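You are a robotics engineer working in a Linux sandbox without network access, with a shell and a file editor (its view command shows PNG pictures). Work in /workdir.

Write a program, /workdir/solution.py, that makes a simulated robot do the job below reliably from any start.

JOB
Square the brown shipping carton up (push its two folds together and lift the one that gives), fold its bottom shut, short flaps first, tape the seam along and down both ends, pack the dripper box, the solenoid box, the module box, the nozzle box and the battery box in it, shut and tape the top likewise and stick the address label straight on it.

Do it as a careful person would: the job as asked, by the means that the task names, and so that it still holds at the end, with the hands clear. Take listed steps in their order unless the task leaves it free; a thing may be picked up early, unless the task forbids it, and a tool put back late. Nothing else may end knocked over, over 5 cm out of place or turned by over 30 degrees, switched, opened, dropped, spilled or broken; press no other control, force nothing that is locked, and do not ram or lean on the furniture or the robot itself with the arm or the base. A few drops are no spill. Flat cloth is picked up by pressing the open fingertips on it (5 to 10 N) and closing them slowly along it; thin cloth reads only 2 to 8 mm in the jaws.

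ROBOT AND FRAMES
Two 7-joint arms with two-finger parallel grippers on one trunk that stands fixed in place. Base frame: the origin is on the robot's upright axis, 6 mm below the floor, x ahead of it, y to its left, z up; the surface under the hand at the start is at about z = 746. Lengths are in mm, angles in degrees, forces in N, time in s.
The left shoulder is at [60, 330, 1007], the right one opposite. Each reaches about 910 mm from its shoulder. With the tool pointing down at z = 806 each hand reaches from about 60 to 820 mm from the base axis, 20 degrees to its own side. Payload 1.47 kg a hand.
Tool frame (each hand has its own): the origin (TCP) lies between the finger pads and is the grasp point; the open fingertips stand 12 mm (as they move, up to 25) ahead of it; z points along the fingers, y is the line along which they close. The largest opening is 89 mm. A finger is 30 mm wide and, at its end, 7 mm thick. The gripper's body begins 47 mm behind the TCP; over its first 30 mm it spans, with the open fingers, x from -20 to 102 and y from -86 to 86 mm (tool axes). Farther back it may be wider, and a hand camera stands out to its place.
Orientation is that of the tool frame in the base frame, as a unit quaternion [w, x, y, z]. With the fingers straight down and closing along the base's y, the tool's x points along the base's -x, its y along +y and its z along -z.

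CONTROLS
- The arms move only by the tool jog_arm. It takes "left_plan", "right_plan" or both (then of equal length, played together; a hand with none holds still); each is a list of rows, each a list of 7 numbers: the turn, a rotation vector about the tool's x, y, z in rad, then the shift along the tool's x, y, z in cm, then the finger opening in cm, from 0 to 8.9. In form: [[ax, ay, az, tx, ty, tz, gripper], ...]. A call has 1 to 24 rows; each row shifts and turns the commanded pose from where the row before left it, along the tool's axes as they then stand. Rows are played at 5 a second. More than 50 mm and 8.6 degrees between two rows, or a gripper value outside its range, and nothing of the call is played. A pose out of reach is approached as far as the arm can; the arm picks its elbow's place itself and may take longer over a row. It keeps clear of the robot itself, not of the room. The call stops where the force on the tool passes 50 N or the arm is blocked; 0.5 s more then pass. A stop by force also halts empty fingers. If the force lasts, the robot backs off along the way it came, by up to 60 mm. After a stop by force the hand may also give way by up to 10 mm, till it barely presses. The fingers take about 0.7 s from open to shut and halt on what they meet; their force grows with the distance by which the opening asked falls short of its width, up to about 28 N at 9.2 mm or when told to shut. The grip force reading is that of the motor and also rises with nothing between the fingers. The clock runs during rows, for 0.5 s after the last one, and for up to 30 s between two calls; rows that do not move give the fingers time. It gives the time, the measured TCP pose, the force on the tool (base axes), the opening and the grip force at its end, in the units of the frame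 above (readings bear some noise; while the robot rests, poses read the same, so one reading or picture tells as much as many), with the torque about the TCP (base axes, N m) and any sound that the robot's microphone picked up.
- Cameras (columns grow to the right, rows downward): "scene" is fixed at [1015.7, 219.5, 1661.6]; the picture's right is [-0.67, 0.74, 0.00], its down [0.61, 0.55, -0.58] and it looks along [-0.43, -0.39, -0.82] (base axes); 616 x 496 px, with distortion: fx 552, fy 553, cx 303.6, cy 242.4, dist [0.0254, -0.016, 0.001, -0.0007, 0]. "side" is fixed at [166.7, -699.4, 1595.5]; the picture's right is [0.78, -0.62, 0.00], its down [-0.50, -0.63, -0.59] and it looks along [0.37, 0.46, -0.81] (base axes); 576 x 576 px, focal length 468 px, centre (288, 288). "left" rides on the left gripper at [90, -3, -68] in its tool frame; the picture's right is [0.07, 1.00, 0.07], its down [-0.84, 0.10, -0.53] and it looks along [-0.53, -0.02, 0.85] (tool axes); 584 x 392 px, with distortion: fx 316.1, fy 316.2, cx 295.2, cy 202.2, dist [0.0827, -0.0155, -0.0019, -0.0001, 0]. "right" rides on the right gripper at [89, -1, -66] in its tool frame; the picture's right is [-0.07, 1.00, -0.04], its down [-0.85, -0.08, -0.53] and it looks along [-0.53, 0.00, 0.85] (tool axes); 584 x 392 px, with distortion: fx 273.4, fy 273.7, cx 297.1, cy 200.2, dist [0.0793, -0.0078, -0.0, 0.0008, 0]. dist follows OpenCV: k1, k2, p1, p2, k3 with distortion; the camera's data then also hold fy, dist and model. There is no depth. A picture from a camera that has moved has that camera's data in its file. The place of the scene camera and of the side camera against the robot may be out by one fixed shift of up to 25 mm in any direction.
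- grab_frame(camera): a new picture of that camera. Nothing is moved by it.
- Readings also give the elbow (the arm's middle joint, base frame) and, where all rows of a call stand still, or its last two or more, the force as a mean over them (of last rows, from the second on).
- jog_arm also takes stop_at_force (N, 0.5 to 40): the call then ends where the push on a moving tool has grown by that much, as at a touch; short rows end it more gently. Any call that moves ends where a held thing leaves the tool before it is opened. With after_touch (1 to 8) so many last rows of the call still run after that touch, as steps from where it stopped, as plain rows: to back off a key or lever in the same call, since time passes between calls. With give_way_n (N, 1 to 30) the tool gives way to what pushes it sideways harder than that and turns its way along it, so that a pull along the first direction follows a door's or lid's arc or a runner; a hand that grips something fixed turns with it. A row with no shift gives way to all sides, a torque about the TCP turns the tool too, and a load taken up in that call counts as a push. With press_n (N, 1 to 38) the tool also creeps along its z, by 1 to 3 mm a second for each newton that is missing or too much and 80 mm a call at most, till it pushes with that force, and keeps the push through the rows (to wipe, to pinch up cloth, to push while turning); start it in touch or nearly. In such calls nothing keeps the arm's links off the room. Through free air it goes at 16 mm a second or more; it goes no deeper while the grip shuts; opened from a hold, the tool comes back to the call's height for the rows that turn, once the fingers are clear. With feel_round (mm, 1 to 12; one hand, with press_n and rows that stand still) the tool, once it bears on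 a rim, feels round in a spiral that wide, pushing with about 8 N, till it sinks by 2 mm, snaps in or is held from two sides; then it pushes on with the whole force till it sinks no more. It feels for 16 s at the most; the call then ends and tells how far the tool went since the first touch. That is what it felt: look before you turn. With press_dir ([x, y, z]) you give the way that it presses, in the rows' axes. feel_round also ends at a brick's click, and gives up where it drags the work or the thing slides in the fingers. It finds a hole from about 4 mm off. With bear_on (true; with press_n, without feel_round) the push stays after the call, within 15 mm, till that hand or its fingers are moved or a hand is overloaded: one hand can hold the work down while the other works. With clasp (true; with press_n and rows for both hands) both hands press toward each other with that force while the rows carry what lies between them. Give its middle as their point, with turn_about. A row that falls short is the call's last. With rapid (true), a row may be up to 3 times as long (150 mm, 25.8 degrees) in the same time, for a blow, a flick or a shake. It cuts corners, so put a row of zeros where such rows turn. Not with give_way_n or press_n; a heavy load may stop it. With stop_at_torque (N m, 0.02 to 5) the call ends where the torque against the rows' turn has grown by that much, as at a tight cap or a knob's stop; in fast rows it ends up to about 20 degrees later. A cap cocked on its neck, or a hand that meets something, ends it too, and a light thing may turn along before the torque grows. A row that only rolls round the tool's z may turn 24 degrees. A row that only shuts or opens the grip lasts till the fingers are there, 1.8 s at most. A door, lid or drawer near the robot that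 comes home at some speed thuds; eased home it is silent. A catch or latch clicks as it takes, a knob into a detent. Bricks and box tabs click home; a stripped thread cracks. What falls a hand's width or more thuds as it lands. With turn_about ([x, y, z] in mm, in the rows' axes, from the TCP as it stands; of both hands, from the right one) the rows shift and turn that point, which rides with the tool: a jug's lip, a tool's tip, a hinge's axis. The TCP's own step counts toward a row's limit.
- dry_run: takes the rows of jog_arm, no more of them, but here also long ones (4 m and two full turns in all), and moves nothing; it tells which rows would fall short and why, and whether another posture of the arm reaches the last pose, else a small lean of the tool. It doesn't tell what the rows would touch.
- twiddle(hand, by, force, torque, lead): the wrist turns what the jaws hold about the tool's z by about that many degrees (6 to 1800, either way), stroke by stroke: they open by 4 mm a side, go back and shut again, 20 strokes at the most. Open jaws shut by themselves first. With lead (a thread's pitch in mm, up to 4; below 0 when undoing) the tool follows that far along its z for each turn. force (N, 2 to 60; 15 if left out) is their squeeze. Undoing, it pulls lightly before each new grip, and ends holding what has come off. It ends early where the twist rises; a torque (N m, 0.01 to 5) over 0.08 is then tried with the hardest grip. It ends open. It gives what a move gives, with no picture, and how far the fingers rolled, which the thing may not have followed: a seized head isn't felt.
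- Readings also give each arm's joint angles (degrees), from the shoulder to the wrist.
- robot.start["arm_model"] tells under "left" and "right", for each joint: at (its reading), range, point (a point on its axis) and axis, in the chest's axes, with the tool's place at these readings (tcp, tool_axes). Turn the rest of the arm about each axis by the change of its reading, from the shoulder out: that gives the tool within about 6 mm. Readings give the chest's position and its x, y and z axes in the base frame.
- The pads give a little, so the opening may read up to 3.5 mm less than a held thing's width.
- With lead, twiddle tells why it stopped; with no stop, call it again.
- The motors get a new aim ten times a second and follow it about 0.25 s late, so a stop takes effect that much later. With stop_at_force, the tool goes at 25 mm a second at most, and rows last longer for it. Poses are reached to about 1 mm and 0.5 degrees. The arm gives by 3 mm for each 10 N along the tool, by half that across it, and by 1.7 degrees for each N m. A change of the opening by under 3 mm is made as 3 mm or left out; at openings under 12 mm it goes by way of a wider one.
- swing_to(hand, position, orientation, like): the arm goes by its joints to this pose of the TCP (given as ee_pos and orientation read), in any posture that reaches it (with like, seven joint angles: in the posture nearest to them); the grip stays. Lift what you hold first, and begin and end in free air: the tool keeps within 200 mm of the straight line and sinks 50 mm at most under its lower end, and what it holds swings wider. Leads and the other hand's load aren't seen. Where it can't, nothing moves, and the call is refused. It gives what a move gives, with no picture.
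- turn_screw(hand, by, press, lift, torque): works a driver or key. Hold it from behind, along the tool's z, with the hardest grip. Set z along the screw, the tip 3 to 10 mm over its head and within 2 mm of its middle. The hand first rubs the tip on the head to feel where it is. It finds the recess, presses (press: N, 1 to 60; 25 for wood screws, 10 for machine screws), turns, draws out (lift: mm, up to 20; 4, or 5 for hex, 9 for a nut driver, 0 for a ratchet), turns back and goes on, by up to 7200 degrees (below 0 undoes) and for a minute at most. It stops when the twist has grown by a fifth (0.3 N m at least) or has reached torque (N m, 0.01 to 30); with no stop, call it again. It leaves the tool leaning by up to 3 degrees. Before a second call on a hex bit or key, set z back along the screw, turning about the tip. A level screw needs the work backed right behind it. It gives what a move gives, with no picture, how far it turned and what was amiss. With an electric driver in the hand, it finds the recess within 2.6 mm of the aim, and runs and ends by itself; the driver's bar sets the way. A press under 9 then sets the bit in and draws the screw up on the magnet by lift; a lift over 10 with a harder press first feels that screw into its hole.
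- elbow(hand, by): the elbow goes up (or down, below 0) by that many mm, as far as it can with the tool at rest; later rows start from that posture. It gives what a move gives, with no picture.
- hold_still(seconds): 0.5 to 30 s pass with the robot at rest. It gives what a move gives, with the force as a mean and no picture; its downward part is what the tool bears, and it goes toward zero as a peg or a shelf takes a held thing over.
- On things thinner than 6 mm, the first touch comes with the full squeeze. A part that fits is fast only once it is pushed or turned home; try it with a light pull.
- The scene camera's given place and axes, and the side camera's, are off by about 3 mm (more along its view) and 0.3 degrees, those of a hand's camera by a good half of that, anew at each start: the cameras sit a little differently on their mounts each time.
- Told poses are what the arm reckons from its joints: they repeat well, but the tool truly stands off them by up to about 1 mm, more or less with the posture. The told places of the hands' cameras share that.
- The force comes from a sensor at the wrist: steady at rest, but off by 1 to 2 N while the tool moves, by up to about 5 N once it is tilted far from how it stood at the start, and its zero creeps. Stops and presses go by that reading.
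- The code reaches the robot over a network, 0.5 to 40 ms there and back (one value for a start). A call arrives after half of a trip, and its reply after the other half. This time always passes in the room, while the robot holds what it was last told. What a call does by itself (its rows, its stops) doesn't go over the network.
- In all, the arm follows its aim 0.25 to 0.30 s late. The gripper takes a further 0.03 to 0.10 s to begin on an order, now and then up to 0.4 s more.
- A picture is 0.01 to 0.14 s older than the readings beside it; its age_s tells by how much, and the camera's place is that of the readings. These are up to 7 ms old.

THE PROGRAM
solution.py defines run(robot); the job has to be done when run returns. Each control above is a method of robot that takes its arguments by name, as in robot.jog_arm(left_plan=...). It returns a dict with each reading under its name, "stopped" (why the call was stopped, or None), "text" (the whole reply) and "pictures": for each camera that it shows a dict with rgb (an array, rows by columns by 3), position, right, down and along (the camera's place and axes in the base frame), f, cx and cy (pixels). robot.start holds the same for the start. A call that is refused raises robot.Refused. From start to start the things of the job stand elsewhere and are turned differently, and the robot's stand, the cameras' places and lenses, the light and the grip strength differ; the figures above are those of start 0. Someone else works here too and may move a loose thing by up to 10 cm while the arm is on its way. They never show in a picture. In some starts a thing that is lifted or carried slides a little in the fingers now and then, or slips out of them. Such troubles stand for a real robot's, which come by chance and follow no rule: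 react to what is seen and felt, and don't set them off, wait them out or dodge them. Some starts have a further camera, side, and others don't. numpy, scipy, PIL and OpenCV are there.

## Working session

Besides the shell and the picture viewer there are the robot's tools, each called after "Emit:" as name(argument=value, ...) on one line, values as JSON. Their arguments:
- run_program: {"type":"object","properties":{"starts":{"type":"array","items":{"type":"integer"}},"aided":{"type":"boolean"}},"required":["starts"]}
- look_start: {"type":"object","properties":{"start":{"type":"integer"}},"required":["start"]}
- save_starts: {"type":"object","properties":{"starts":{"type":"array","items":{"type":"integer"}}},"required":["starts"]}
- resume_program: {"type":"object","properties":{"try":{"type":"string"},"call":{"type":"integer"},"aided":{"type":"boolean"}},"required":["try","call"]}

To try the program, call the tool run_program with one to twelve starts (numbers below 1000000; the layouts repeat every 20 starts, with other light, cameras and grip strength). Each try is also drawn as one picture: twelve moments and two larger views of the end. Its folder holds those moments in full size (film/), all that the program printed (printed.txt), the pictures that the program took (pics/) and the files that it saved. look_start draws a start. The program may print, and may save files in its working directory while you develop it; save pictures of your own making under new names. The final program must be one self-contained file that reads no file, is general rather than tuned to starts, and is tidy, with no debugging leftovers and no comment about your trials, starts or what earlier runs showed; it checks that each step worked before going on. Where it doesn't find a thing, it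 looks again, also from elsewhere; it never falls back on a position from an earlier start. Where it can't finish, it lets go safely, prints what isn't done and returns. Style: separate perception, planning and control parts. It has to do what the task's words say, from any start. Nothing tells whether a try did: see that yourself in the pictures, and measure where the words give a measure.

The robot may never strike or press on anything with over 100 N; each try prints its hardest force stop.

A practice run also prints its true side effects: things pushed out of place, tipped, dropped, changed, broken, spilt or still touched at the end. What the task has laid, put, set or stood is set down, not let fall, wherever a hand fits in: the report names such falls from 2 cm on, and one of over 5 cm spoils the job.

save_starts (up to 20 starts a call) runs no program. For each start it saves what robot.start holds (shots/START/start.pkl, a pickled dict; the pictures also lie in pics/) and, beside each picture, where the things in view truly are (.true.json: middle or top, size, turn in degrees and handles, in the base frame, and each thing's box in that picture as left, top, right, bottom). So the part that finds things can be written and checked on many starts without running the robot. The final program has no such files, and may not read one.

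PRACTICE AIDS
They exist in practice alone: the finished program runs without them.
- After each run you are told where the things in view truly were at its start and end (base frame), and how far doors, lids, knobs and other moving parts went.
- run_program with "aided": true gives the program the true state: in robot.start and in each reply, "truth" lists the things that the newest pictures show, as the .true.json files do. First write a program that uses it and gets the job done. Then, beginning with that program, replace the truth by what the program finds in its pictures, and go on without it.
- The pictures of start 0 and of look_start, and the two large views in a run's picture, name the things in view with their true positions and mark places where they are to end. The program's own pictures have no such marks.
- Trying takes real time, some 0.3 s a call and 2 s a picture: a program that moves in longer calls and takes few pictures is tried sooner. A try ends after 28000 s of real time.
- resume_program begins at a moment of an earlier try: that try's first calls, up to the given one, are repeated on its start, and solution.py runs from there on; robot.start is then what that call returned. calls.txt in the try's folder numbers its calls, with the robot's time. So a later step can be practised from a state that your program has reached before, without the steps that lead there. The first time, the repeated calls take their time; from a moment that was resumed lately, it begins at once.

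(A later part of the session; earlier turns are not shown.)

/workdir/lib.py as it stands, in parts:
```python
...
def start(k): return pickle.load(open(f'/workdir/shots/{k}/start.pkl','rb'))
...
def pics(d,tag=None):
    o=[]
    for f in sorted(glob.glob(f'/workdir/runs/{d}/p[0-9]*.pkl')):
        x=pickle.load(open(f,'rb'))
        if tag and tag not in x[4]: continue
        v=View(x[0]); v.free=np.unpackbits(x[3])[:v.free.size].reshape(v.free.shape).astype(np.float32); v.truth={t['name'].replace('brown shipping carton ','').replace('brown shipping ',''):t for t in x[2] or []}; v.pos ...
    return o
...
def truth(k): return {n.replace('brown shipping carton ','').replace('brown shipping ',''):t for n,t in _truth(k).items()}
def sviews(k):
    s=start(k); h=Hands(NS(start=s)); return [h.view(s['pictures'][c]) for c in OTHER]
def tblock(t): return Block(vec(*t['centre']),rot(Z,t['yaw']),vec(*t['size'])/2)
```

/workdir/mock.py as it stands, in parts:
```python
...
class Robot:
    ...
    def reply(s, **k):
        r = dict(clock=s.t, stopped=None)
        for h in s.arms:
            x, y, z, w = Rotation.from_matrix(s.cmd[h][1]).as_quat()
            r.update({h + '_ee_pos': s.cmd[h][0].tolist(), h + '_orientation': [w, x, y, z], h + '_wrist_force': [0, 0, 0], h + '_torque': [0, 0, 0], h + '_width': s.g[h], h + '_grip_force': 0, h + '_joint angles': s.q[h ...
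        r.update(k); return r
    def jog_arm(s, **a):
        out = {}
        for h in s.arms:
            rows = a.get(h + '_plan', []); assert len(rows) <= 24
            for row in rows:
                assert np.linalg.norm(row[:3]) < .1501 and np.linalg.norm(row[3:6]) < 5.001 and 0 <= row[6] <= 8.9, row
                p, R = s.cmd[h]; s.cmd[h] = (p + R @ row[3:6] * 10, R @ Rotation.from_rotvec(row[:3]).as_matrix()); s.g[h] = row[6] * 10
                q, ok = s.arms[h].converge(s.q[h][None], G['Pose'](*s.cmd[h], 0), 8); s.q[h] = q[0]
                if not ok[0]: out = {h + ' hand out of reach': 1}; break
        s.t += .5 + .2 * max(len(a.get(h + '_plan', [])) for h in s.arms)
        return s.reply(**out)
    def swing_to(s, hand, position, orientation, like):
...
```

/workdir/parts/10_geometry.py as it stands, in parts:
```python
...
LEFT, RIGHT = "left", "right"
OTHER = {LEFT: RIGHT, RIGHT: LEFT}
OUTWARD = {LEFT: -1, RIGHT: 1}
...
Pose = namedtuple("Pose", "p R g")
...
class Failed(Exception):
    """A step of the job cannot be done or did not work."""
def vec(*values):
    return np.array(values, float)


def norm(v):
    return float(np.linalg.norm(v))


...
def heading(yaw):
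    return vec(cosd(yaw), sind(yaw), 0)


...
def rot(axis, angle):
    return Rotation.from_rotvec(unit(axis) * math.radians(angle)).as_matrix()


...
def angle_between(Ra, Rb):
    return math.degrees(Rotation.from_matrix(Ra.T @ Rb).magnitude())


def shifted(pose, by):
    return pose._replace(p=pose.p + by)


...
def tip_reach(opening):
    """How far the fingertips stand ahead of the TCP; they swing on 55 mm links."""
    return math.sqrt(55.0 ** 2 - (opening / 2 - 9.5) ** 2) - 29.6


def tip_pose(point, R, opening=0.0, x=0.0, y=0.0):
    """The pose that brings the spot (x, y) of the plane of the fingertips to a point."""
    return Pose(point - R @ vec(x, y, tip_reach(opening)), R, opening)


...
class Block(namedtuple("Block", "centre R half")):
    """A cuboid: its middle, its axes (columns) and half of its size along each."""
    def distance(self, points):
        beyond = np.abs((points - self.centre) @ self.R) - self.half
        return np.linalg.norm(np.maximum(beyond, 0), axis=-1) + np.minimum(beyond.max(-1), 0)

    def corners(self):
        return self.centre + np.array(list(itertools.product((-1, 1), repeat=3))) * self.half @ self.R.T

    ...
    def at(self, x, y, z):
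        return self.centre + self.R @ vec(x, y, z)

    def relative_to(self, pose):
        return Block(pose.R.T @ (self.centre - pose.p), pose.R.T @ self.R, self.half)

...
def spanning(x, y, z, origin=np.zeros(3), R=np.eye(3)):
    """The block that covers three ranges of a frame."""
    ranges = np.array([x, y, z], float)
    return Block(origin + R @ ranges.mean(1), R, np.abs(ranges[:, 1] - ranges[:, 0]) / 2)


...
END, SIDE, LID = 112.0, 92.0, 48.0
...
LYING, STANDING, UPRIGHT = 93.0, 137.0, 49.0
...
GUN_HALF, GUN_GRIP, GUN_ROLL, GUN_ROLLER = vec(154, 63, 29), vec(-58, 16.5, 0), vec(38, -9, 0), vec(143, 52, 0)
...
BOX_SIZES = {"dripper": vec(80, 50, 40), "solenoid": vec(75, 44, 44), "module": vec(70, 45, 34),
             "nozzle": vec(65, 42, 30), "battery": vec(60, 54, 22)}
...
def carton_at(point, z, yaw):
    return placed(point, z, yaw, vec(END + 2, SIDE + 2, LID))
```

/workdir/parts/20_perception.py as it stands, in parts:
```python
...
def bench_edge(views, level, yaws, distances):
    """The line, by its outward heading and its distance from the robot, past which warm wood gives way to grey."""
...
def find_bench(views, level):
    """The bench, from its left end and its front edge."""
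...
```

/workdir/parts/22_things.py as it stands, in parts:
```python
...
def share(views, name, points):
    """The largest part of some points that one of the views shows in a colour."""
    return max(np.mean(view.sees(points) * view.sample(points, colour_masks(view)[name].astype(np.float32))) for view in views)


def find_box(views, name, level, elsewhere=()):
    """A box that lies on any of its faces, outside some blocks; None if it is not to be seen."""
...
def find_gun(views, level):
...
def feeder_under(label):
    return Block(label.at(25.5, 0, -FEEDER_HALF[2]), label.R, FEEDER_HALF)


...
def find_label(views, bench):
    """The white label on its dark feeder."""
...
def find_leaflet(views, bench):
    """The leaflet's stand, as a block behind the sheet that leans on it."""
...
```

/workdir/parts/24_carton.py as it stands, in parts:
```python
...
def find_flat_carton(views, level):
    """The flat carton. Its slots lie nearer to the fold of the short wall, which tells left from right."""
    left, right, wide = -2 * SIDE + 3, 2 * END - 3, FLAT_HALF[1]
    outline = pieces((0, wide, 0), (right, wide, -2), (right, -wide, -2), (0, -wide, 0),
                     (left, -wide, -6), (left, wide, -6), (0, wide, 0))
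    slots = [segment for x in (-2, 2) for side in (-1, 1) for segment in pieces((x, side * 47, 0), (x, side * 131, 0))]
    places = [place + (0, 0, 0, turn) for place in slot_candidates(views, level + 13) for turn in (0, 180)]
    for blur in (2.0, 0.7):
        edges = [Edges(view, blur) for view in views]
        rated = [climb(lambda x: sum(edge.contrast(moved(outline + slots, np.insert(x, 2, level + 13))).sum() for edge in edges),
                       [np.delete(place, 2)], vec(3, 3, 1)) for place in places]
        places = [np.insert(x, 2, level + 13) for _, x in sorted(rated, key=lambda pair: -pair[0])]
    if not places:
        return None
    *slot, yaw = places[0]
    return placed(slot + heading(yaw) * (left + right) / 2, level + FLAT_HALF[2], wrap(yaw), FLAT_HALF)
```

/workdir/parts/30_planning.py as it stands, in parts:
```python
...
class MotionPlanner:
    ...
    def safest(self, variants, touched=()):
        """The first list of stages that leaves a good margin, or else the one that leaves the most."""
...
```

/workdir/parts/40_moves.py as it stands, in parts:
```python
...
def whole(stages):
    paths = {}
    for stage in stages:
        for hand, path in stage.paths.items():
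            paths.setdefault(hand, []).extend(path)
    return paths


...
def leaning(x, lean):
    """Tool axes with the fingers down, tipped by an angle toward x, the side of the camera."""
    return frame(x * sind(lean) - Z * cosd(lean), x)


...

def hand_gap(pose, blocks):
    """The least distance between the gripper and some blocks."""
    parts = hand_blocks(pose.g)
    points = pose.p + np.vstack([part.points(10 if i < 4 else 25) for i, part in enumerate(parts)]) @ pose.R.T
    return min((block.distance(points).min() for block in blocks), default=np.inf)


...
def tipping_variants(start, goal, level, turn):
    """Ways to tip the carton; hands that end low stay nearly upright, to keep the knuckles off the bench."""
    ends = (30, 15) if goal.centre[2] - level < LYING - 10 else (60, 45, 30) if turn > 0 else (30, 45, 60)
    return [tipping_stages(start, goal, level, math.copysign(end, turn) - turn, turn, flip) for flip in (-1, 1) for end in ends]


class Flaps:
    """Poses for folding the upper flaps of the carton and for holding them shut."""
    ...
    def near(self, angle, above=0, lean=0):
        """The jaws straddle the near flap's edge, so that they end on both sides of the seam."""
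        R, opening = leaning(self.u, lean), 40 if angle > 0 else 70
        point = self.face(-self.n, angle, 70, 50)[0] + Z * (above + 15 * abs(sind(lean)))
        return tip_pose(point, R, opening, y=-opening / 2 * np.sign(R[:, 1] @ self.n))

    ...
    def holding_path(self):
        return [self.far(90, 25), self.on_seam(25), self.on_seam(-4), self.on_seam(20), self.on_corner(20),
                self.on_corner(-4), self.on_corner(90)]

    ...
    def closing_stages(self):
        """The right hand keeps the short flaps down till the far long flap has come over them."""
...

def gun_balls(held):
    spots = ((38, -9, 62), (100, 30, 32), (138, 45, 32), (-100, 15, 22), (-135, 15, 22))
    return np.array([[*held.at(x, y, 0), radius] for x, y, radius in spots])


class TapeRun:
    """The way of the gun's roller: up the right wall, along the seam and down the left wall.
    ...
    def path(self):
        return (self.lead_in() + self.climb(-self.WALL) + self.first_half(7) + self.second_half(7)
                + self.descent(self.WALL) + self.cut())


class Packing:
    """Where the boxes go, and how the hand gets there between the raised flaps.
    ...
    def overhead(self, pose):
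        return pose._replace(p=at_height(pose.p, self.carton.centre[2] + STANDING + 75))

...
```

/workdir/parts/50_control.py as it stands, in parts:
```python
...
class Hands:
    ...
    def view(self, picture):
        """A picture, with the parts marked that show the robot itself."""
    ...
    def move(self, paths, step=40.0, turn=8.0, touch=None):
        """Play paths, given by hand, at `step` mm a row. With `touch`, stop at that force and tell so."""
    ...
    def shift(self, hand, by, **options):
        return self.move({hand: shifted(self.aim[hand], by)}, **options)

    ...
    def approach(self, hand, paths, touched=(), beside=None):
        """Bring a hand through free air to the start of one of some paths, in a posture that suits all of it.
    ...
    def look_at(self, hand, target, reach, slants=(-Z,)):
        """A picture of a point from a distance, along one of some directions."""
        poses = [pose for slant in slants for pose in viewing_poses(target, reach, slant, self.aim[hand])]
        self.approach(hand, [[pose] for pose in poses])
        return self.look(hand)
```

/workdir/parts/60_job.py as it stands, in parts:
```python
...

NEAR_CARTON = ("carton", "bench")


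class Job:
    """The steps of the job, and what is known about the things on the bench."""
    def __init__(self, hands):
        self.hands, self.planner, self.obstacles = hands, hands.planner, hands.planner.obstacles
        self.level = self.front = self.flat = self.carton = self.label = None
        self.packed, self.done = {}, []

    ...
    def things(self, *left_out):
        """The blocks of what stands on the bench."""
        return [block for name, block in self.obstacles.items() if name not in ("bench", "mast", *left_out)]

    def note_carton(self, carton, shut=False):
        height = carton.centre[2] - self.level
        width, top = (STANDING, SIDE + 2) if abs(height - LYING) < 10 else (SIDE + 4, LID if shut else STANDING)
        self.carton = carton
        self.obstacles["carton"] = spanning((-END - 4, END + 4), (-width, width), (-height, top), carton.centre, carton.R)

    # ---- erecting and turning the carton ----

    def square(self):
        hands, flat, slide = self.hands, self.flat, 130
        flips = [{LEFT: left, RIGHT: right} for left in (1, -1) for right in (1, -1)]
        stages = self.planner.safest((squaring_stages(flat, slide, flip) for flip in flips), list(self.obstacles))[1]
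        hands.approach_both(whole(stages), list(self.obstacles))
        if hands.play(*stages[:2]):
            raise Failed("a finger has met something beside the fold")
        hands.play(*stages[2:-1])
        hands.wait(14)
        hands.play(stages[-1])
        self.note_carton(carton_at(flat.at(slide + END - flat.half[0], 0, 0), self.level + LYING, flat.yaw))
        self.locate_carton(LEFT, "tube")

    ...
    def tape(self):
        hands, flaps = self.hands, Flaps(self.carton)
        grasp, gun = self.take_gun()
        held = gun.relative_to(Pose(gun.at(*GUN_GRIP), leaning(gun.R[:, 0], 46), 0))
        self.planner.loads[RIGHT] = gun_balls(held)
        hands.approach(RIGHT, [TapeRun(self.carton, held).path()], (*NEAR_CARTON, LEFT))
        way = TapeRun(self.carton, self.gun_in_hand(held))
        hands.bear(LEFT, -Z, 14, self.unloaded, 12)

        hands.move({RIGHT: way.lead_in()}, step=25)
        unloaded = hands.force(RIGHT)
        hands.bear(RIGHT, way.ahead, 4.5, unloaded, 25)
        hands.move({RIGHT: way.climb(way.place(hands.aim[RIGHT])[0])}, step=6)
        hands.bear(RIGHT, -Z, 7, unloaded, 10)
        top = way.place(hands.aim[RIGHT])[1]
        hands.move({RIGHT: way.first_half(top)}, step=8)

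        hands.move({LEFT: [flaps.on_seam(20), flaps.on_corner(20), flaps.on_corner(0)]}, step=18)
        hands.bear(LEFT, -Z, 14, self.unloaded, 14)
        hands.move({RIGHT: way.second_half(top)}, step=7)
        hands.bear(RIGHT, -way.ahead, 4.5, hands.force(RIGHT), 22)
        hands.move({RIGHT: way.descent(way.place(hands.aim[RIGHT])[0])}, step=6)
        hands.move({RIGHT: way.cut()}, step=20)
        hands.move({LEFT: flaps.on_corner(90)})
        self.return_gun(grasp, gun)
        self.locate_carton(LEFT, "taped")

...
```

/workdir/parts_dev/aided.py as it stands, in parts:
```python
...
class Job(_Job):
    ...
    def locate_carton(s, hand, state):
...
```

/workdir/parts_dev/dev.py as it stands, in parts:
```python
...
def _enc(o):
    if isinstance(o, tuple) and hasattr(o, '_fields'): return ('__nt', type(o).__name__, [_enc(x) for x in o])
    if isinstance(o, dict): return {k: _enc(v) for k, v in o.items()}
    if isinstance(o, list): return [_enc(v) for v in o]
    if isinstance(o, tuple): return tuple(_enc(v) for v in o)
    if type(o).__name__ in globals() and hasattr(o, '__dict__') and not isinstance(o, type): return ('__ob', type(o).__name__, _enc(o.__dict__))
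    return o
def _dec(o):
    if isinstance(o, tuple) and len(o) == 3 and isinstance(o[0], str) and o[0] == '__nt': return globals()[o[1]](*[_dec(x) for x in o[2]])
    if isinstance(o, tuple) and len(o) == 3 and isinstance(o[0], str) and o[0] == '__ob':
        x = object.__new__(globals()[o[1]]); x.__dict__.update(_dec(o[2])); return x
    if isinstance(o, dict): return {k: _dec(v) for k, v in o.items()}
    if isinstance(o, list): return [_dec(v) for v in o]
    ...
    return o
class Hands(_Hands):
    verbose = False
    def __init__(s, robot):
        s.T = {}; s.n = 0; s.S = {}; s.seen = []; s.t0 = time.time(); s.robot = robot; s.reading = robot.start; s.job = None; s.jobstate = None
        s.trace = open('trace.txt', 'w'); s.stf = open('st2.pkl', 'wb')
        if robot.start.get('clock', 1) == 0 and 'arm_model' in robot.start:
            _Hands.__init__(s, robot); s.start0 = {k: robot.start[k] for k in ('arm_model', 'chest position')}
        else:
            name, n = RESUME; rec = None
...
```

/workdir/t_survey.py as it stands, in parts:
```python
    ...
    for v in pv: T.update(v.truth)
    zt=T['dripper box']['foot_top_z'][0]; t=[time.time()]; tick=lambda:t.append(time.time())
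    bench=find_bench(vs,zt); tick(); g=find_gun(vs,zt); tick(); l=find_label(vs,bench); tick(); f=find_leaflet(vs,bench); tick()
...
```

```bash
cd /workdir && sed -i 's/-2 \* SIDE + 3, 2 \* END - 3/1 - 2 * SIDE, 2 * END - 5/' parts/24_carton.py && python3 - <<'E'
p='parts/60_job.py'; s=open(p).read()
s=s.replace('''    # ---- erecting''','''    # ---- finding things ----

    def note_scene(self, views, level):
        bench = find_bench(views, level)
        self.level, self.bench, self.label = level, bench, find_label(views, bench)
        gun = find_gun(views, level)
        found = {"carton": find_flat_carton(views, level), "gun": gun, "leaflet": find_leaflet(views, bench),
                 "feeder": self.label and feeder_under(self.label),
                 **{name: find_box(views, name, level, [gun] if gun else []) for name in BOX_SIZES}}
        self.obstacles.update({name: block for name, block in found.items() if block})
        self.obstacles["bench"] = bench._replace(half=bench.half + (10, 300, 0))
        self.obstacles["back"] = spanning((bench.half[0], 3000), (-3000, 3000), (0, 3000), bench.centre, bench.R)
        return [name for name, block in found.items() if not block]

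    def feel_level(self, views):
        """The height of the bench, by a touch on a bare spot of it."""
        hands = self.hands
        for spot in free_spots(self.bench, self.things(), vec(500, -100, 0), 45)[:60:4]:
            hand, patch = LEFT if spot[1] > 0 else RIGHT, Block(spot, np.eye(3), vec(30, 30, 0)).points(6)
            if share(views, "wood", patch) < 0.97:
                continue
            poses = [tip_pose(spot, R) for R in upright_turns(hands.aim[hand])]
            try:
                pose = poses[hands.approach(hand, [[shifted(pose, Z * 120), pose] for pose in poses], ("bench",))]
            except NoWay:
                continue
            hands.move({hand: shifted(pose, Z * 50)})
            touched = hands.move({hand: shifted(pose, -Z * 50)}, step=5, touch=3)
            level = hands.pose(hand).p[2] - tip_reach(0)
            hands.shift(hand, Z * 120)
            if touched:
                return level
        raise Failed("the height of the bench cannot be felt")

    def survey(self):
        hands, level = self.hands, self.planner.arms[LEFT].shoulder[2] - BENCH_UNDER_SHOULDERS
        views = [hands.view(hands.robot.start["pictures"][hand]) for hand in OTHER]
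        end = bench_edge(views, level, np.arange(56, 125.), np.arange(250, 1000, 4.))
        self.obstacles.update(wall=spanning((end.distance + WALL_GAP, 3000), (-3000, 3000), (0, 3000), R=rot(Z, end.yaw)),
                              bench=spanning((0, 3000), (-3000, 3000), (0, level + 110)),
                              back=spanning((620, 3000), (-3000, 3000), (0, level + 300)))
        for hand, x, y in ((RIGHT, 510, -530), (RIGHT, 480, -180), (LEFT, 470, 190)):
            views.append(hands.look_at(hand, vec(x, y, level), 470, [X * 0.15 - Z]))
        self.note_scene(views, level)
        level = self.feel_level(views)
        missing = self.note_scene(views, level)
        for hand, x, y in ((LEFT, 370, 170), (LEFT, 600, 100), (RIGHT, 600, -350), (RIGHT, 400, -600), (LEFT, 480, 320)):
            if missing:
                views.append(hands.look_at(hand, vec(x, y, level), 430, [X * (x - 370) / 600 - Z]))
                missing = self.note_scene(views, level)
        if set(missing) - {"leaflet"}:
            raise Failed("not to be seen: " + ", ".join(missing))

    def work_place(self):
        """Where to stand the carton, so that both arms can do all that is to come."""
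        touched, rated = (*NEAR_CARTON, *BOX_SIZES), []
        for carton in standing_places(self.bench, self.things("carton"))[:14]:
            margin = 18
            for paths in work_paths(carton, self.level):
                margin = min(margin, self.planner.margin(paths, (*touched, "gun"))) if margin > 0 else 0
            if margin > 0:
                margin = min(margin, self.planner.safest(tipping_variants(self.carton, carton, self.level, 90), NEAR_CARTON)[0])
            rated.append((margin, carton))
            if margin >= 14:
                break
        margin, carton = max(rated, key=lambda pair: pair[0], default=(0, None))
        if margin <= 0:
            raise Failed("there is no place where both arms can work on the carton")
        return carton

    # ---- erecting''')
s=s.replace('''NEAR_CARTON = ("carton", "bench")
''','''NEAR_CARTON = ("carton", "bench")
BENCH_UNDER_SHOULDERS = 267     # a first guess, good to some cm; the height is then felt
WALL_GAP = 70                   # from the bench's left end to the wall
''').replace("self.level = self.front = self.flat = self.carton","self.level = self.bench = self.carton").replace("self.hands, self.flat, 130",'self.hands, self.obstacles["carton"], 130')
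s=s.replace("held = gun.relative_to(Pose(gun.at(*GUN_GRIP), leaning(gun.R[:, 0], 46), 0))","held = gun_as_held()")
open(p,'w').write(s)
p='parts/40_moves.py'; s=open(p).read()
s=s.replace('''def hand_gap(''','''def upright_turns(near):
    return sorted((leaning(heading(yaw), 0) for yaw in range(0, 360, 45)), key=lambda R: angle_between(R, near.R))


def room_at(points, bench, things):
    """How far points lie from the nearest thing, and within the bench's edges."""
    inside = (bench.half - np.abs((points - bench.centre) @ bench.R))[..., :2].min(-1)
    return np.min([thing.distance(points) for thing in things], 0), inside


def free_spots(bench, things, near, radius):
    """Points of the bench with room around them, the roomier and nearer ones first."""
    points = Block(bench.at(0, 0, bench.half[2]), bench.R, bench.half * (1, 1, 0)).points(20)
    room = np.minimum(*room_at(points + Z * 5, bench, things))
    order = np.argsort(np.linalg.norm((points - near)[:, :2], axis=1) / 4 - np.minimum(room, radius + 40))
    return points[order[room[order] > radius]]


def standing_places(bench, things):
    """Free places for the carton, from the one that suits two arms best to ones that differ more from it."""
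    level, ideal, scale = bench.at(0, 0, bench.half[2])[2], vec(480, -165, -80), vec(45, 45, 9)
    ring = Block(np.zeros(3), np.eye(3), vec(END + 12, STANDING, 0)).points(25)
    chosen = []
    for place in sorted(map(np.array, itertools.product(range(390, 631, 15), range(-300, 1, 15), range(-100, -54, 5))),
                        key=lambda place: norm((place - ideal) / scale)):
        if len(chosen) < 20 and all(norm((place - other) / scale) > 0.8 for other in chosen):
            carton = carton_at(place, level + 20, place[2])
            if (room_at(carton.corners(), bench, things[:1])[1].min() > 15
                    and room_at(carton.centre + ring @ carton.R.T, bench, things)[0].min() > 12):
                chosen.append(place)
    return [carton_at(place, level + STANDING, place[2]) for place in chosen]


def hand_gap(''')
s=s.replace('''def gun_balls(''','''def gun_as_held():
    gun = Block(np.zeros(3), rot(X, 180), GUN_HALF)
    return gun.relative_to(Pose(gun.at(*GUN_GRIP), leaning(X, 46), 0))


def gun_balls(''')
s+='''def work_paths(standing, level):
    """The most demanding paths, by hand, that the work on a carton at some place calls for."""
    upright = carton_at(standing.centre, level + UPRIGHT, standing.yaw)
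    for carton in (standing, upright):
        flaps = Flaps(carton)
        yield {LEFT: whole(flaps.closing_stages())[LEFT] + flaps.holding_path(), RIGHT: TapeRun(carton, gun_as_held()).path()}
    deep = Pose(upright.at(-42, 30, -20), leaning(upright.R[:, 0], -8), 50)
    yield {LEFT: [Packing(upright, {}).overhead(deep), deep]}


'''
open(p,'w').write(s)

s=open('mock.py').read()
s=s.replace("        return s.reply(**out)","""        if 'stop_at_force' in a and sys._getframe(4).f_code.co_name in ('set_box_down', 'feel_level'): out['stopped'] = 'as much as was asked'
        return s.reply(**out)""")
open('mock.py','w').write(s)
E
cat > parts_dev/mockjob.py <<'E'
import json
_AJob = Job
class Job(_AJob):
    def survey(s):
        k = int(sys.argv[1]); ob, s.level, s.bench, s.label = _dec(pickle.load(open(f'/workdir/scenes/{k}.pkl', 'rb'))); s.obstacles.update(ob)
        for hand, x, y in ((RIGHT, 510, -530), (RIGHT, 480, -180), (LEFT, 470, 190)): s.hands.look_at(hand, vec(x, y, s.level), 470, [X * 0.15 - Z])
    def work_place(s):
        c = _AJob.work_place(s); print('place', c.centre, round(c.yaw)); return c
    def truegun(s): return s.obstacles['gun']
    def tb(s, n, half=None): return s.obstacles[n.split()[0]]
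    def gun_in_hand(s, held): return held
    def check_packed(s): s.locate_carton(LEFT, 'open')
Hands.ct = lambda *a: None
Hands.bear = lambda *a: None
_g = Hands.grip
def _grip(s, hand, opening):
    _g(s, hand, opening); L = sys._getframe(1).f_locals
    return 2 * np.abs(L['held'].R[1]) @ L['held'].half if 'held' in L else 20
Hands.grip = _grip
def _force(s, hand):
    L = sys._getframe(1).f_locals
    return L['u'] * OUTWARD[hand] * 10 if 'squeeze' in L and 'unloaded' in L else np.zeros(3)
Hands.force = _force
E
cat > mkscenes.py <<'E'
from lib import *
import sys,os
RESUME=None; exec(open('parts_dev/dev.py').read().split('class Hands')[0]); os.makedirs('scenes',exist_ok=True)
for d in sorted(glob.glob('runs/'+sys.argv[1])):
    k=int(d.split('start')[1]); pv=pics(d[5:],'survey'); vs=sviews(k)+pv; T=truth(k); zt=T['dripper box']['foot_top_z'][0]
    j=Job(Hands(NS(start=start(k)))); m=j.note_scene(vs,zt); e=bench_edge(vs,zt,np.arange(56,125.),np.arange(250,1000,4.))
    j.obstacles['wall']=spanning((e.distance+WALL_GAP,3000),(-3000,3000),(0,3000),R=rot(Z,e.yaw))
    for n in BOX_SIZES: j.obstacles[n]=tblock(T[n+' box'])
    print(k,m,j.obstacles['leaflet'].centre,round(j.obstacles['leaflet'].yaw),end='; '); pickle.dump(_enc((j.obstacles,j.level,j.bench,j.label)),open(f'scenes/{k}.pkl','wb'))
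E
python3 mkscenes.py '030_*'; ./b "aided mockjob"; python3 mock.py 2 | cut -c1-220
```

```text
0 [] [ 910.3 -430.7  850.6] -5; 1 [] [ 824.  -273.1  839.6] 0; 2 [] [ 860.8 -197.3  834.6] 5; 3 ['module'] [934.4 -44.  843.6] 12; 4 [] [ 794.  -390.2  853.6] -6; 5 [] [ 779.8 -282.5  834.6] -6; 6 [] [ 893.6 -238.2  846.6] -9; 7 [] [ 982.1 -193.4  847.6] -5; 8 ['solenoid'] [ 740.2 -219.7  846.6] -1; 9 [] [ 869.3 -365.4  842.6] -4; == #6 t7 cpu1 survey the bench
   off [-129.1    0.4    0. ] -0.3 False z 2.0
== #21 t57 cpu2 square the carton
place [ 480. -165.  867.] -80
   off [22.7 53.2  0. ] -8.0 False z 2.0
== #34 t81 cpu3 stand the carton up
#41 NOWAY left approach_both _approach_both 1 now [  2.  21.  41.  85.   8.  60. -52.] 55.0
why: first pose unreachable [ 672.4  -99.1 1063.4]
why: first pose unreachable [ 672.4  -99.1 1063.4]
why right 53 [119. -67. -58. 118. -73.  95.  63.] self 139 {} slack 41 J 2 jump 5 bend 118 lost 0 / 12
Traceback (most recent call last):
  File "/workdir/solution.py", line 1671, in run
    try: main(b)
         ~~~~^^^
  File "/workdir/solution.py", line 1715, in main
    step(); j.done.append(name); print(f"== #{b.n} t{b.reading['clock']:.0f} cpu{time.process_time():.0f} {name}")
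    ~~~~^^
  File "/workdir/solution.py", line 1472, in fold
    hands.approach_both(whole(closing + [Stage({LEFT: flaps.holding_path()})]), NEAR_CARTON)
    ~~~~~~~~~~~~~~~~~~~^^^^^^^^^^^^^^^^^^^^^^^^^^^^^^^^^^^^^^^^^^^^^^^^^^^^^^^^^^^^^^^^^^^^^
  File "/workdir/solution.py", line 1702, in _approach_both
    try: return _ab(s,paths,touched)
                ~~~^^^^^^^^^^^^^^^^^
  File "/workdir/solution.py", line 1303, in approach_both
    raise NoWay("the arms find no clear way")
<run_path>.NoWay: the arms find no clear way

#41 end, real 3s cpu 3s
```

```bash
cd /workdir && ls && wc -l parts/* parts_dev/* 2>/dev/null; cat b
```

```text
__pycache__
b
lib.py
m
mkscenes.py
mock.py
mont.py
ortho.py
p
parts
parts_dev
pics
runs
scenes
shots
solution.py
src
start0
t_survey.py
tr.py
v
  202 parts/10_geometry.py
   97 parts/20_perception.py
  184 parts/22_things.py
   75 parts/24_carton.py
  206 parts/30_planning.py
  344 parts/40_moves.py
  203 parts/50_control.py
  279 parts/60_job.py
   26 parts_dev/aided.py
  115 parts_dev/dev.py
   10 parts_dev/main.py
   23 parts_dev/mockjob.py
   10 parts_dev/s1.py
   57 parts_dev/x1.py
   10 parts_dev/x2.py
   17 parts_dev/x3.py
   25 parts_dev/x4.py
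   18 parts_dev/x5.py
   19 parts_dev/x6.py
 1920 total
#!/bin/bash
# [UNTIL=word] ./b "devfile ..." [try call]
( cat parts/*.py; echo "RESUME = ('$2', ${3:-0}); UNTIL = '$UNTIL'"; cat parts_dev/dev.py parts_dev/main.py; for f in $1; do cat parts_dev/$f.py; done ) > solution.py; python3 -m py_compile solution.py
```

```bash
cd /workdir && cat parts/10_geometry.py parts/20_perception.py
```

```text
"""Erect, pack, tape and label a shipping carton with two arms.

The file has five parts: geometry, perception, planning, control and the job itself.
Lengths are in mm, angles in degrees and forces in N, all in the robot's base frame.
"""
import itertools
import math
from collections import namedtuple
from functools import partial

import cv2
import numpy as np
from scipy import ndimage, optimize
from scipy.spatial import distance
from scipy.spatial.transform import Rotation

# ======================================================================================
# GEOMETRY
# ======================================================================================

LEFT, RIGHT = "left", "right"
OTHER = {LEFT: RIGHT, RIGHT: LEFT}
OUTWARD = {LEFT: -1, RIGHT: 1}
X, Y, Z = np.eye(3)
WIDE = 89.0

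Pose = namedtuple("Pose", "p R g")
Pose.__doc__ = "Place of the TCP, axes of the tool (columns) and finger opening."


class Failed(Exception):
    """A step of the job cannot be done or did not work."""


def vec(*values):
    return np.array(values, float)


def norm(v):
    return float(np.linalg.norm(v))


def unit(v):
    return np.asarray(v, float) / norm(v)


def sind(angle):
    return math.sin(math.radians(angle))


def cosd(angle):
    return math.cos(math.radians(angle))


def heading(yaw):
    return vec(cosd(yaw), sind(yaw), 0)


def yaw_of(v):
    return math.degrees(math.atan2(v[1], v[0]))


def wrap(angle, period=360.0):
    return (angle + period / 2) % period - period / 2


def at_height(p, z):
    return vec(p[0], p[1], z)


def rot(axis, angle):
    return Rotation.from_rotvec(unit(axis) * math.radians(angle)).as_matrix()


def frame(z, x):
    """Axes with the given z and with x as near to the given one as can be."""
    z = unit(z)
    x = unit(x - z * np.dot(x, z))
    return np.column_stack([x, np.cross(z, x), z])


def angle_between(Ra, Rb):
    return math.degrees(Rotation.from_matrix(Ra.T @ Rb).magnitude())


def shifted(pose, by):
    return pose._replace(p=pose.p + by)


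def opened(pose, opening):
    return pose._replace(g=opening)


def turned(pose, R, about):
    return Pose(about + R @ (pose.p - about), R @ pose.R, pose.g)


def tip_reach(opening):
    """How far the fingertips stand ahead of the TCP; they swing on 55 mm links."""
    return math.sqrt(55.0 ** 2 - (opening / 2 - 9.5) ** 2) - 29.6


def tip_pose(point, R, opening=0.0, x=0.0, y=0.0):
    """The pose that brings the spot (x, y) of the plane of the fingertips to a point."""
    return Pose(point - R @ vec(x, y, tip_reach(opening)), R, opening)


def touching(point, normal, R, opening=0.0):
    """The pose in which the fingertips touch a plane, their middle right over a point of it."""
    proud = np.abs(normal @ R[:, :2]) @ vec(15, opening / 2 + 7)
    return tip_pose(point + normal * proud, R, opening)


def densify(starts, paths, step, turn):
    """Cut the paths of one or two hands into equally many rows that are short enough."""
    rows = {hand: [] for hand in paths}
    last = dict(starts)
    for i in range(max(map(len, paths.values()))):
        goal = {hand: path[min(i, len(path) - 1)] for hand, path in paths.items()}
        count = max(1, *(math.ceil(max(norm(goal[h].p - last[h].p) / step,
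                                       angle_between(last[h].R, goal[h].R) / turn) - 1e-6) for h in paths))
        for hand in paths:
            a, b = last[hand], goal[hand]
            twist = Rotation.from_matrix(a.R.T @ b.R).as_rotvec()
            for t in np.arange(1, count + 1) / count:
                rows[hand].append(Pose(a.p + (b.p - a.p) * t, a.R @ Rotation.from_rotvec(twist * t).as_matrix(), b.g))
        last = goal
    return rows


class Block(namedtuple("Block", "centre R half")):
    """A cuboid: its middle, its axes (columns) and half of its size along each."""

    def distance(self, points):
        beyond = np.abs((points - self.centre) @ self.R) - self.half
        return np.linalg.norm(np.maximum(beyond, 0), axis=-1) + np.minimum(beyond.max(-1), 0)

    def corners(self):
        return self.centre + np.array(list(itertools.product((-1, 1), repeat=3))) * self.half @ self.R.T

    def points(self, pitch):
        ticks = [np.linspace(-h, h, 1 + math.ceil(2 * h / pitch)) for h in self.half]
        return self.centre + np.array(list(itertools.product(*ticks))) @ self.R.T

    @property
    def yaw(self):
        return yaw_of(self.R[:, 0])

    def at(self, x, y, z):
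        return self.centre + self.R @ vec(x, y, z)

    def relative_to(self, pose):
        return Block(pose.R.T @ (self.centre - pose.p), pose.R.T @ self.R, self.half)

    def carried_by(self, pose):
        return Block(pose.p + pose.R @ self.centre, pose.R @ self.R, self.half)

    def carrier(self, centre, R, opening=0.0):
        """For a block given in the tool's frame, the pose that brings it to a place."""
        return Pose(centre - R @ self.R.T @ self.centre, R @ self.R.T, opening)


def spanning(x, y, z, origin=np.zeros(3), R=np.eye(3)):
    """The block that covers three ranges of a frame."""
    ranges = np.array([x, y, z], float)
    return Block(origin + R @ ranges.mean(1), R, np.abs(ranges[:, 1] - ranges[:, 0]) / 2)


def hand_blocks(opening):
    """The gripper in the tool's frame: tips, fingers, knuckles, then body, plug, camera and wrist."""
    tip, inner, outer = tip_reach(opening), opening / 2, 52 + 0.38 * opening
    jaws = [spanning((-15, 15), (side * inner, side * y), z)
            for y, z in ((inner + 7, (tip - 9, tip)), (inner + 13, (-47, tip - 9)), (outer, (-80, -33 - opening * .2)))
            for side in (-1, 1)]
    return jaws + [spanning((-23, 23), (-51, 51), (-155, -47)), spanning((-57, 37), (-20, 20), (-119, -83)),
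                   spanning((73, 110), (-13, 13), (-100, -66)), spanning((-38, 38), (-38, 38), (-295, -119))]


# The carton's frame lies in the middle of its four walls: x along the seam, from left to right, z up.
END, SIDE, LID = 112.0, 92.0, 48.0
FLAP, SHORT_HINGE, LONG_HINGE = 90.0, 42.0, 46.0
LYING, STANDING, UPRIGHT = 93.0, 137.0, 49.0
FLAT_HALF = vec(201, 137, 6)

# The tape gun's frame, as it lies: x along the handle toward the roller, z down.
GUN_HALF, GUN_GRIP, GUN_ROLL, GUN_ROLLER = vec(154, 63, 29), vec(-58, 16.5, 0), vec(38, -9, 0), vec(143, 52, 0)

# The label's x runs from its free end toward the back of the feeder.
LABEL_HALF, FEEDER_HALF = vec(57, 45.5, 0.2), vec(59, 60, 37.5)

BOX_SIZES = {"dripper": vec(80, 50, 40), "solenoid": vec(75, 44, 44), "module": vec(70, 45, 34),
             "nozzle": vec(65, 42, 30), "battery": vec(60, 54, 22)}


def placed(point, z, yaw, half):
    return Block(at_height(point, z), rot(Z, yaw), half)


def carton_at(point, z, yaw):
    return placed(point, z, yaw, vec(END + 2, SIDE + 2, LID))


# ======================================================================================
# PERCEPTION
# ======================================================================================

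def sample_pixels(image, pixels):
    flat = pixels.astype(np.float32).reshape(-1, 2)
    values = cv2.remap(image, np.pad(flat, ((0, -len(flat) % 1024), (0, 0))).reshape(-1, 1024, 2), None, cv2.INTER_LINEAR)
    return values.reshape((-1,) + image.shape[2:])[:len(flat)].reshape(pixels.shape[:-1] + image.shape[2:])


class View:
    """One picture together with the camera that took it."""

    def __init__(self, picture):
        self.rgb = np.asarray(picture["rgb"])
        self.position = vec(*picture["position"])
        self.axes = np.array([picture["right"], picture["down"], picture["along"]], float)
        self.K = np.array([[picture["f"], 0, picture["cx"]],
                           [0, picture.get("fy", picture["f"]), picture["cy"]], [0, 0, 1.]])
        self.distortion = vec(*picture.get("dist", np.zeros(5)))
        red, green, blue = np.log(cv2.GaussianBlur(self.rgb.astype(np.float32), (0, 0), 0.7) + 8).transpose(2, 0, 1)
        self.tones = np.dstack([(red + green + blue) / 3, red - green, green - blue])
        self.free = np.pad(np.ones((self.rgb.shape[0] - 4, self.rgb.shape[1] - 4), np.float32), 2)
        self.masks = None

    def depth(self, points):
        return (points - self.position) @ self.axes[2]

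    def project(self, points):
        local = (np.asarray(points, float) - self.position) @ self.axes.T
        depth = np.maximum(local[..., 2], 1e-3)
        x, y = local[..., 0] / depth, local[..., 1] / depth
        r2 = np.minimum(x * x + y * y, 2.5)
        k1, k2, p1, p2, k3 = self.distortion
        gain = 1 + r2 * (k1 + r2 * (k2 + r2 * k3))
        x, y = np.clip(x, -9, 9), np.clip(y, -9, 9)
        return np.stack([self.K[0, 0] * (x * gain + 2 * p1 * x * y + p2 * (r2 + 2 * x * x)) + self.K[0, 2],
                         self.K[1, 1] * (y * gain + p1 * (r2 + 2 * y * y) + 2 * p2 * x * y) + self.K[1, 2]], -1)

    def rays(self, pixels):
        flat = cv2.undistortPoints(np.asarray(pixels, float).reshape(-1, 1, 2), self.K, self.distortion).reshape(-1, 2)
        return np.column_stack([flat, np.ones(len(flat))]) @ self.axes

    def on_level(self, pixels, z):
        rays = self.rays(pixels)
        return self.position + rays * ((z - self.position[2]) / rays[:, 2:])

    def sample(self, points, image):
        """An image of the picture's size at an array of points."""
        return sample_pixels(image, self.project(points))

    def sees(self, points):
        return self.sample(points, self.free) > 0.99

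    def cover(self, blocks):
        """Mark what some blocks hide."""
        for block in blocks:
            points = block._replace(half=block.half + 2).points(25)
            points = points[self.depth(points) > 25]
            if len(points) > 2:
                cv2.fillConvexPoly(self.free, cv2.convexHull(self.project(points).astype(np.int32)), 0)


def level_grid(origin, yaw, along, across):
    """Points on the level of the origin, by their distances along a heading and to its left."""
    return origin + np.asarray(along)[:, None, None] * heading(yaw) + np.asarray(across)[None, :, None] * heading(yaw + 90)


Edge = namedtuple("Edge", "yaw distance")


def bench_edge(views, level, yaws, distances):
    """The line, by its outward heading and its distance from the robot, past which warm wood gives way to grey."""
    found = []
    for yaw in yaws:
        grid = level_grid(Z * level, yaw, distances, np.arange(-1000, 1000, 16))
        total = np.zeros(len(distances) - 3)
        for view in views:
            warmth, seen = view.sample(grid, view.tones)[..., 1:].sum(-1), view.sees(grid)
            beyond = np.maximum.accumulate(np.where(seen, warmth, -1)[::-1])[::-1]
            total += (np.clip(warmth[:-3] - beyond[3:], 0, 0.15) * (seen[:-3] & seen[3:] & (beyond[3:] < 0.3))).sum(1)
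        total = ndimage.uniform_filter1d(total, 3)
        found.append((total.max(), Edge(yaw, distances[total.argmax():][:4].mean())))
    strength, edge = max(found)
    if strength < 0.8:
        raise Failed("an edge of the bench is not to be seen")
    return edge


def find_bench(views, level):
    """The bench, from its left end and its front edge."""
    end = bench_edge(views, level, np.arange(56, 125.), np.arange(250, 1000, 4.))
    front = bench_edge(views, level, end.yaw + np.arange(85, 96.), np.arange(-560, -120, 4.))
    return spanning((-front.distance, 730 - front.distance), (end.distance - 1400, end.distance), (level - 100, level),
                    R=rot(Z, front.yaw - 180))
```

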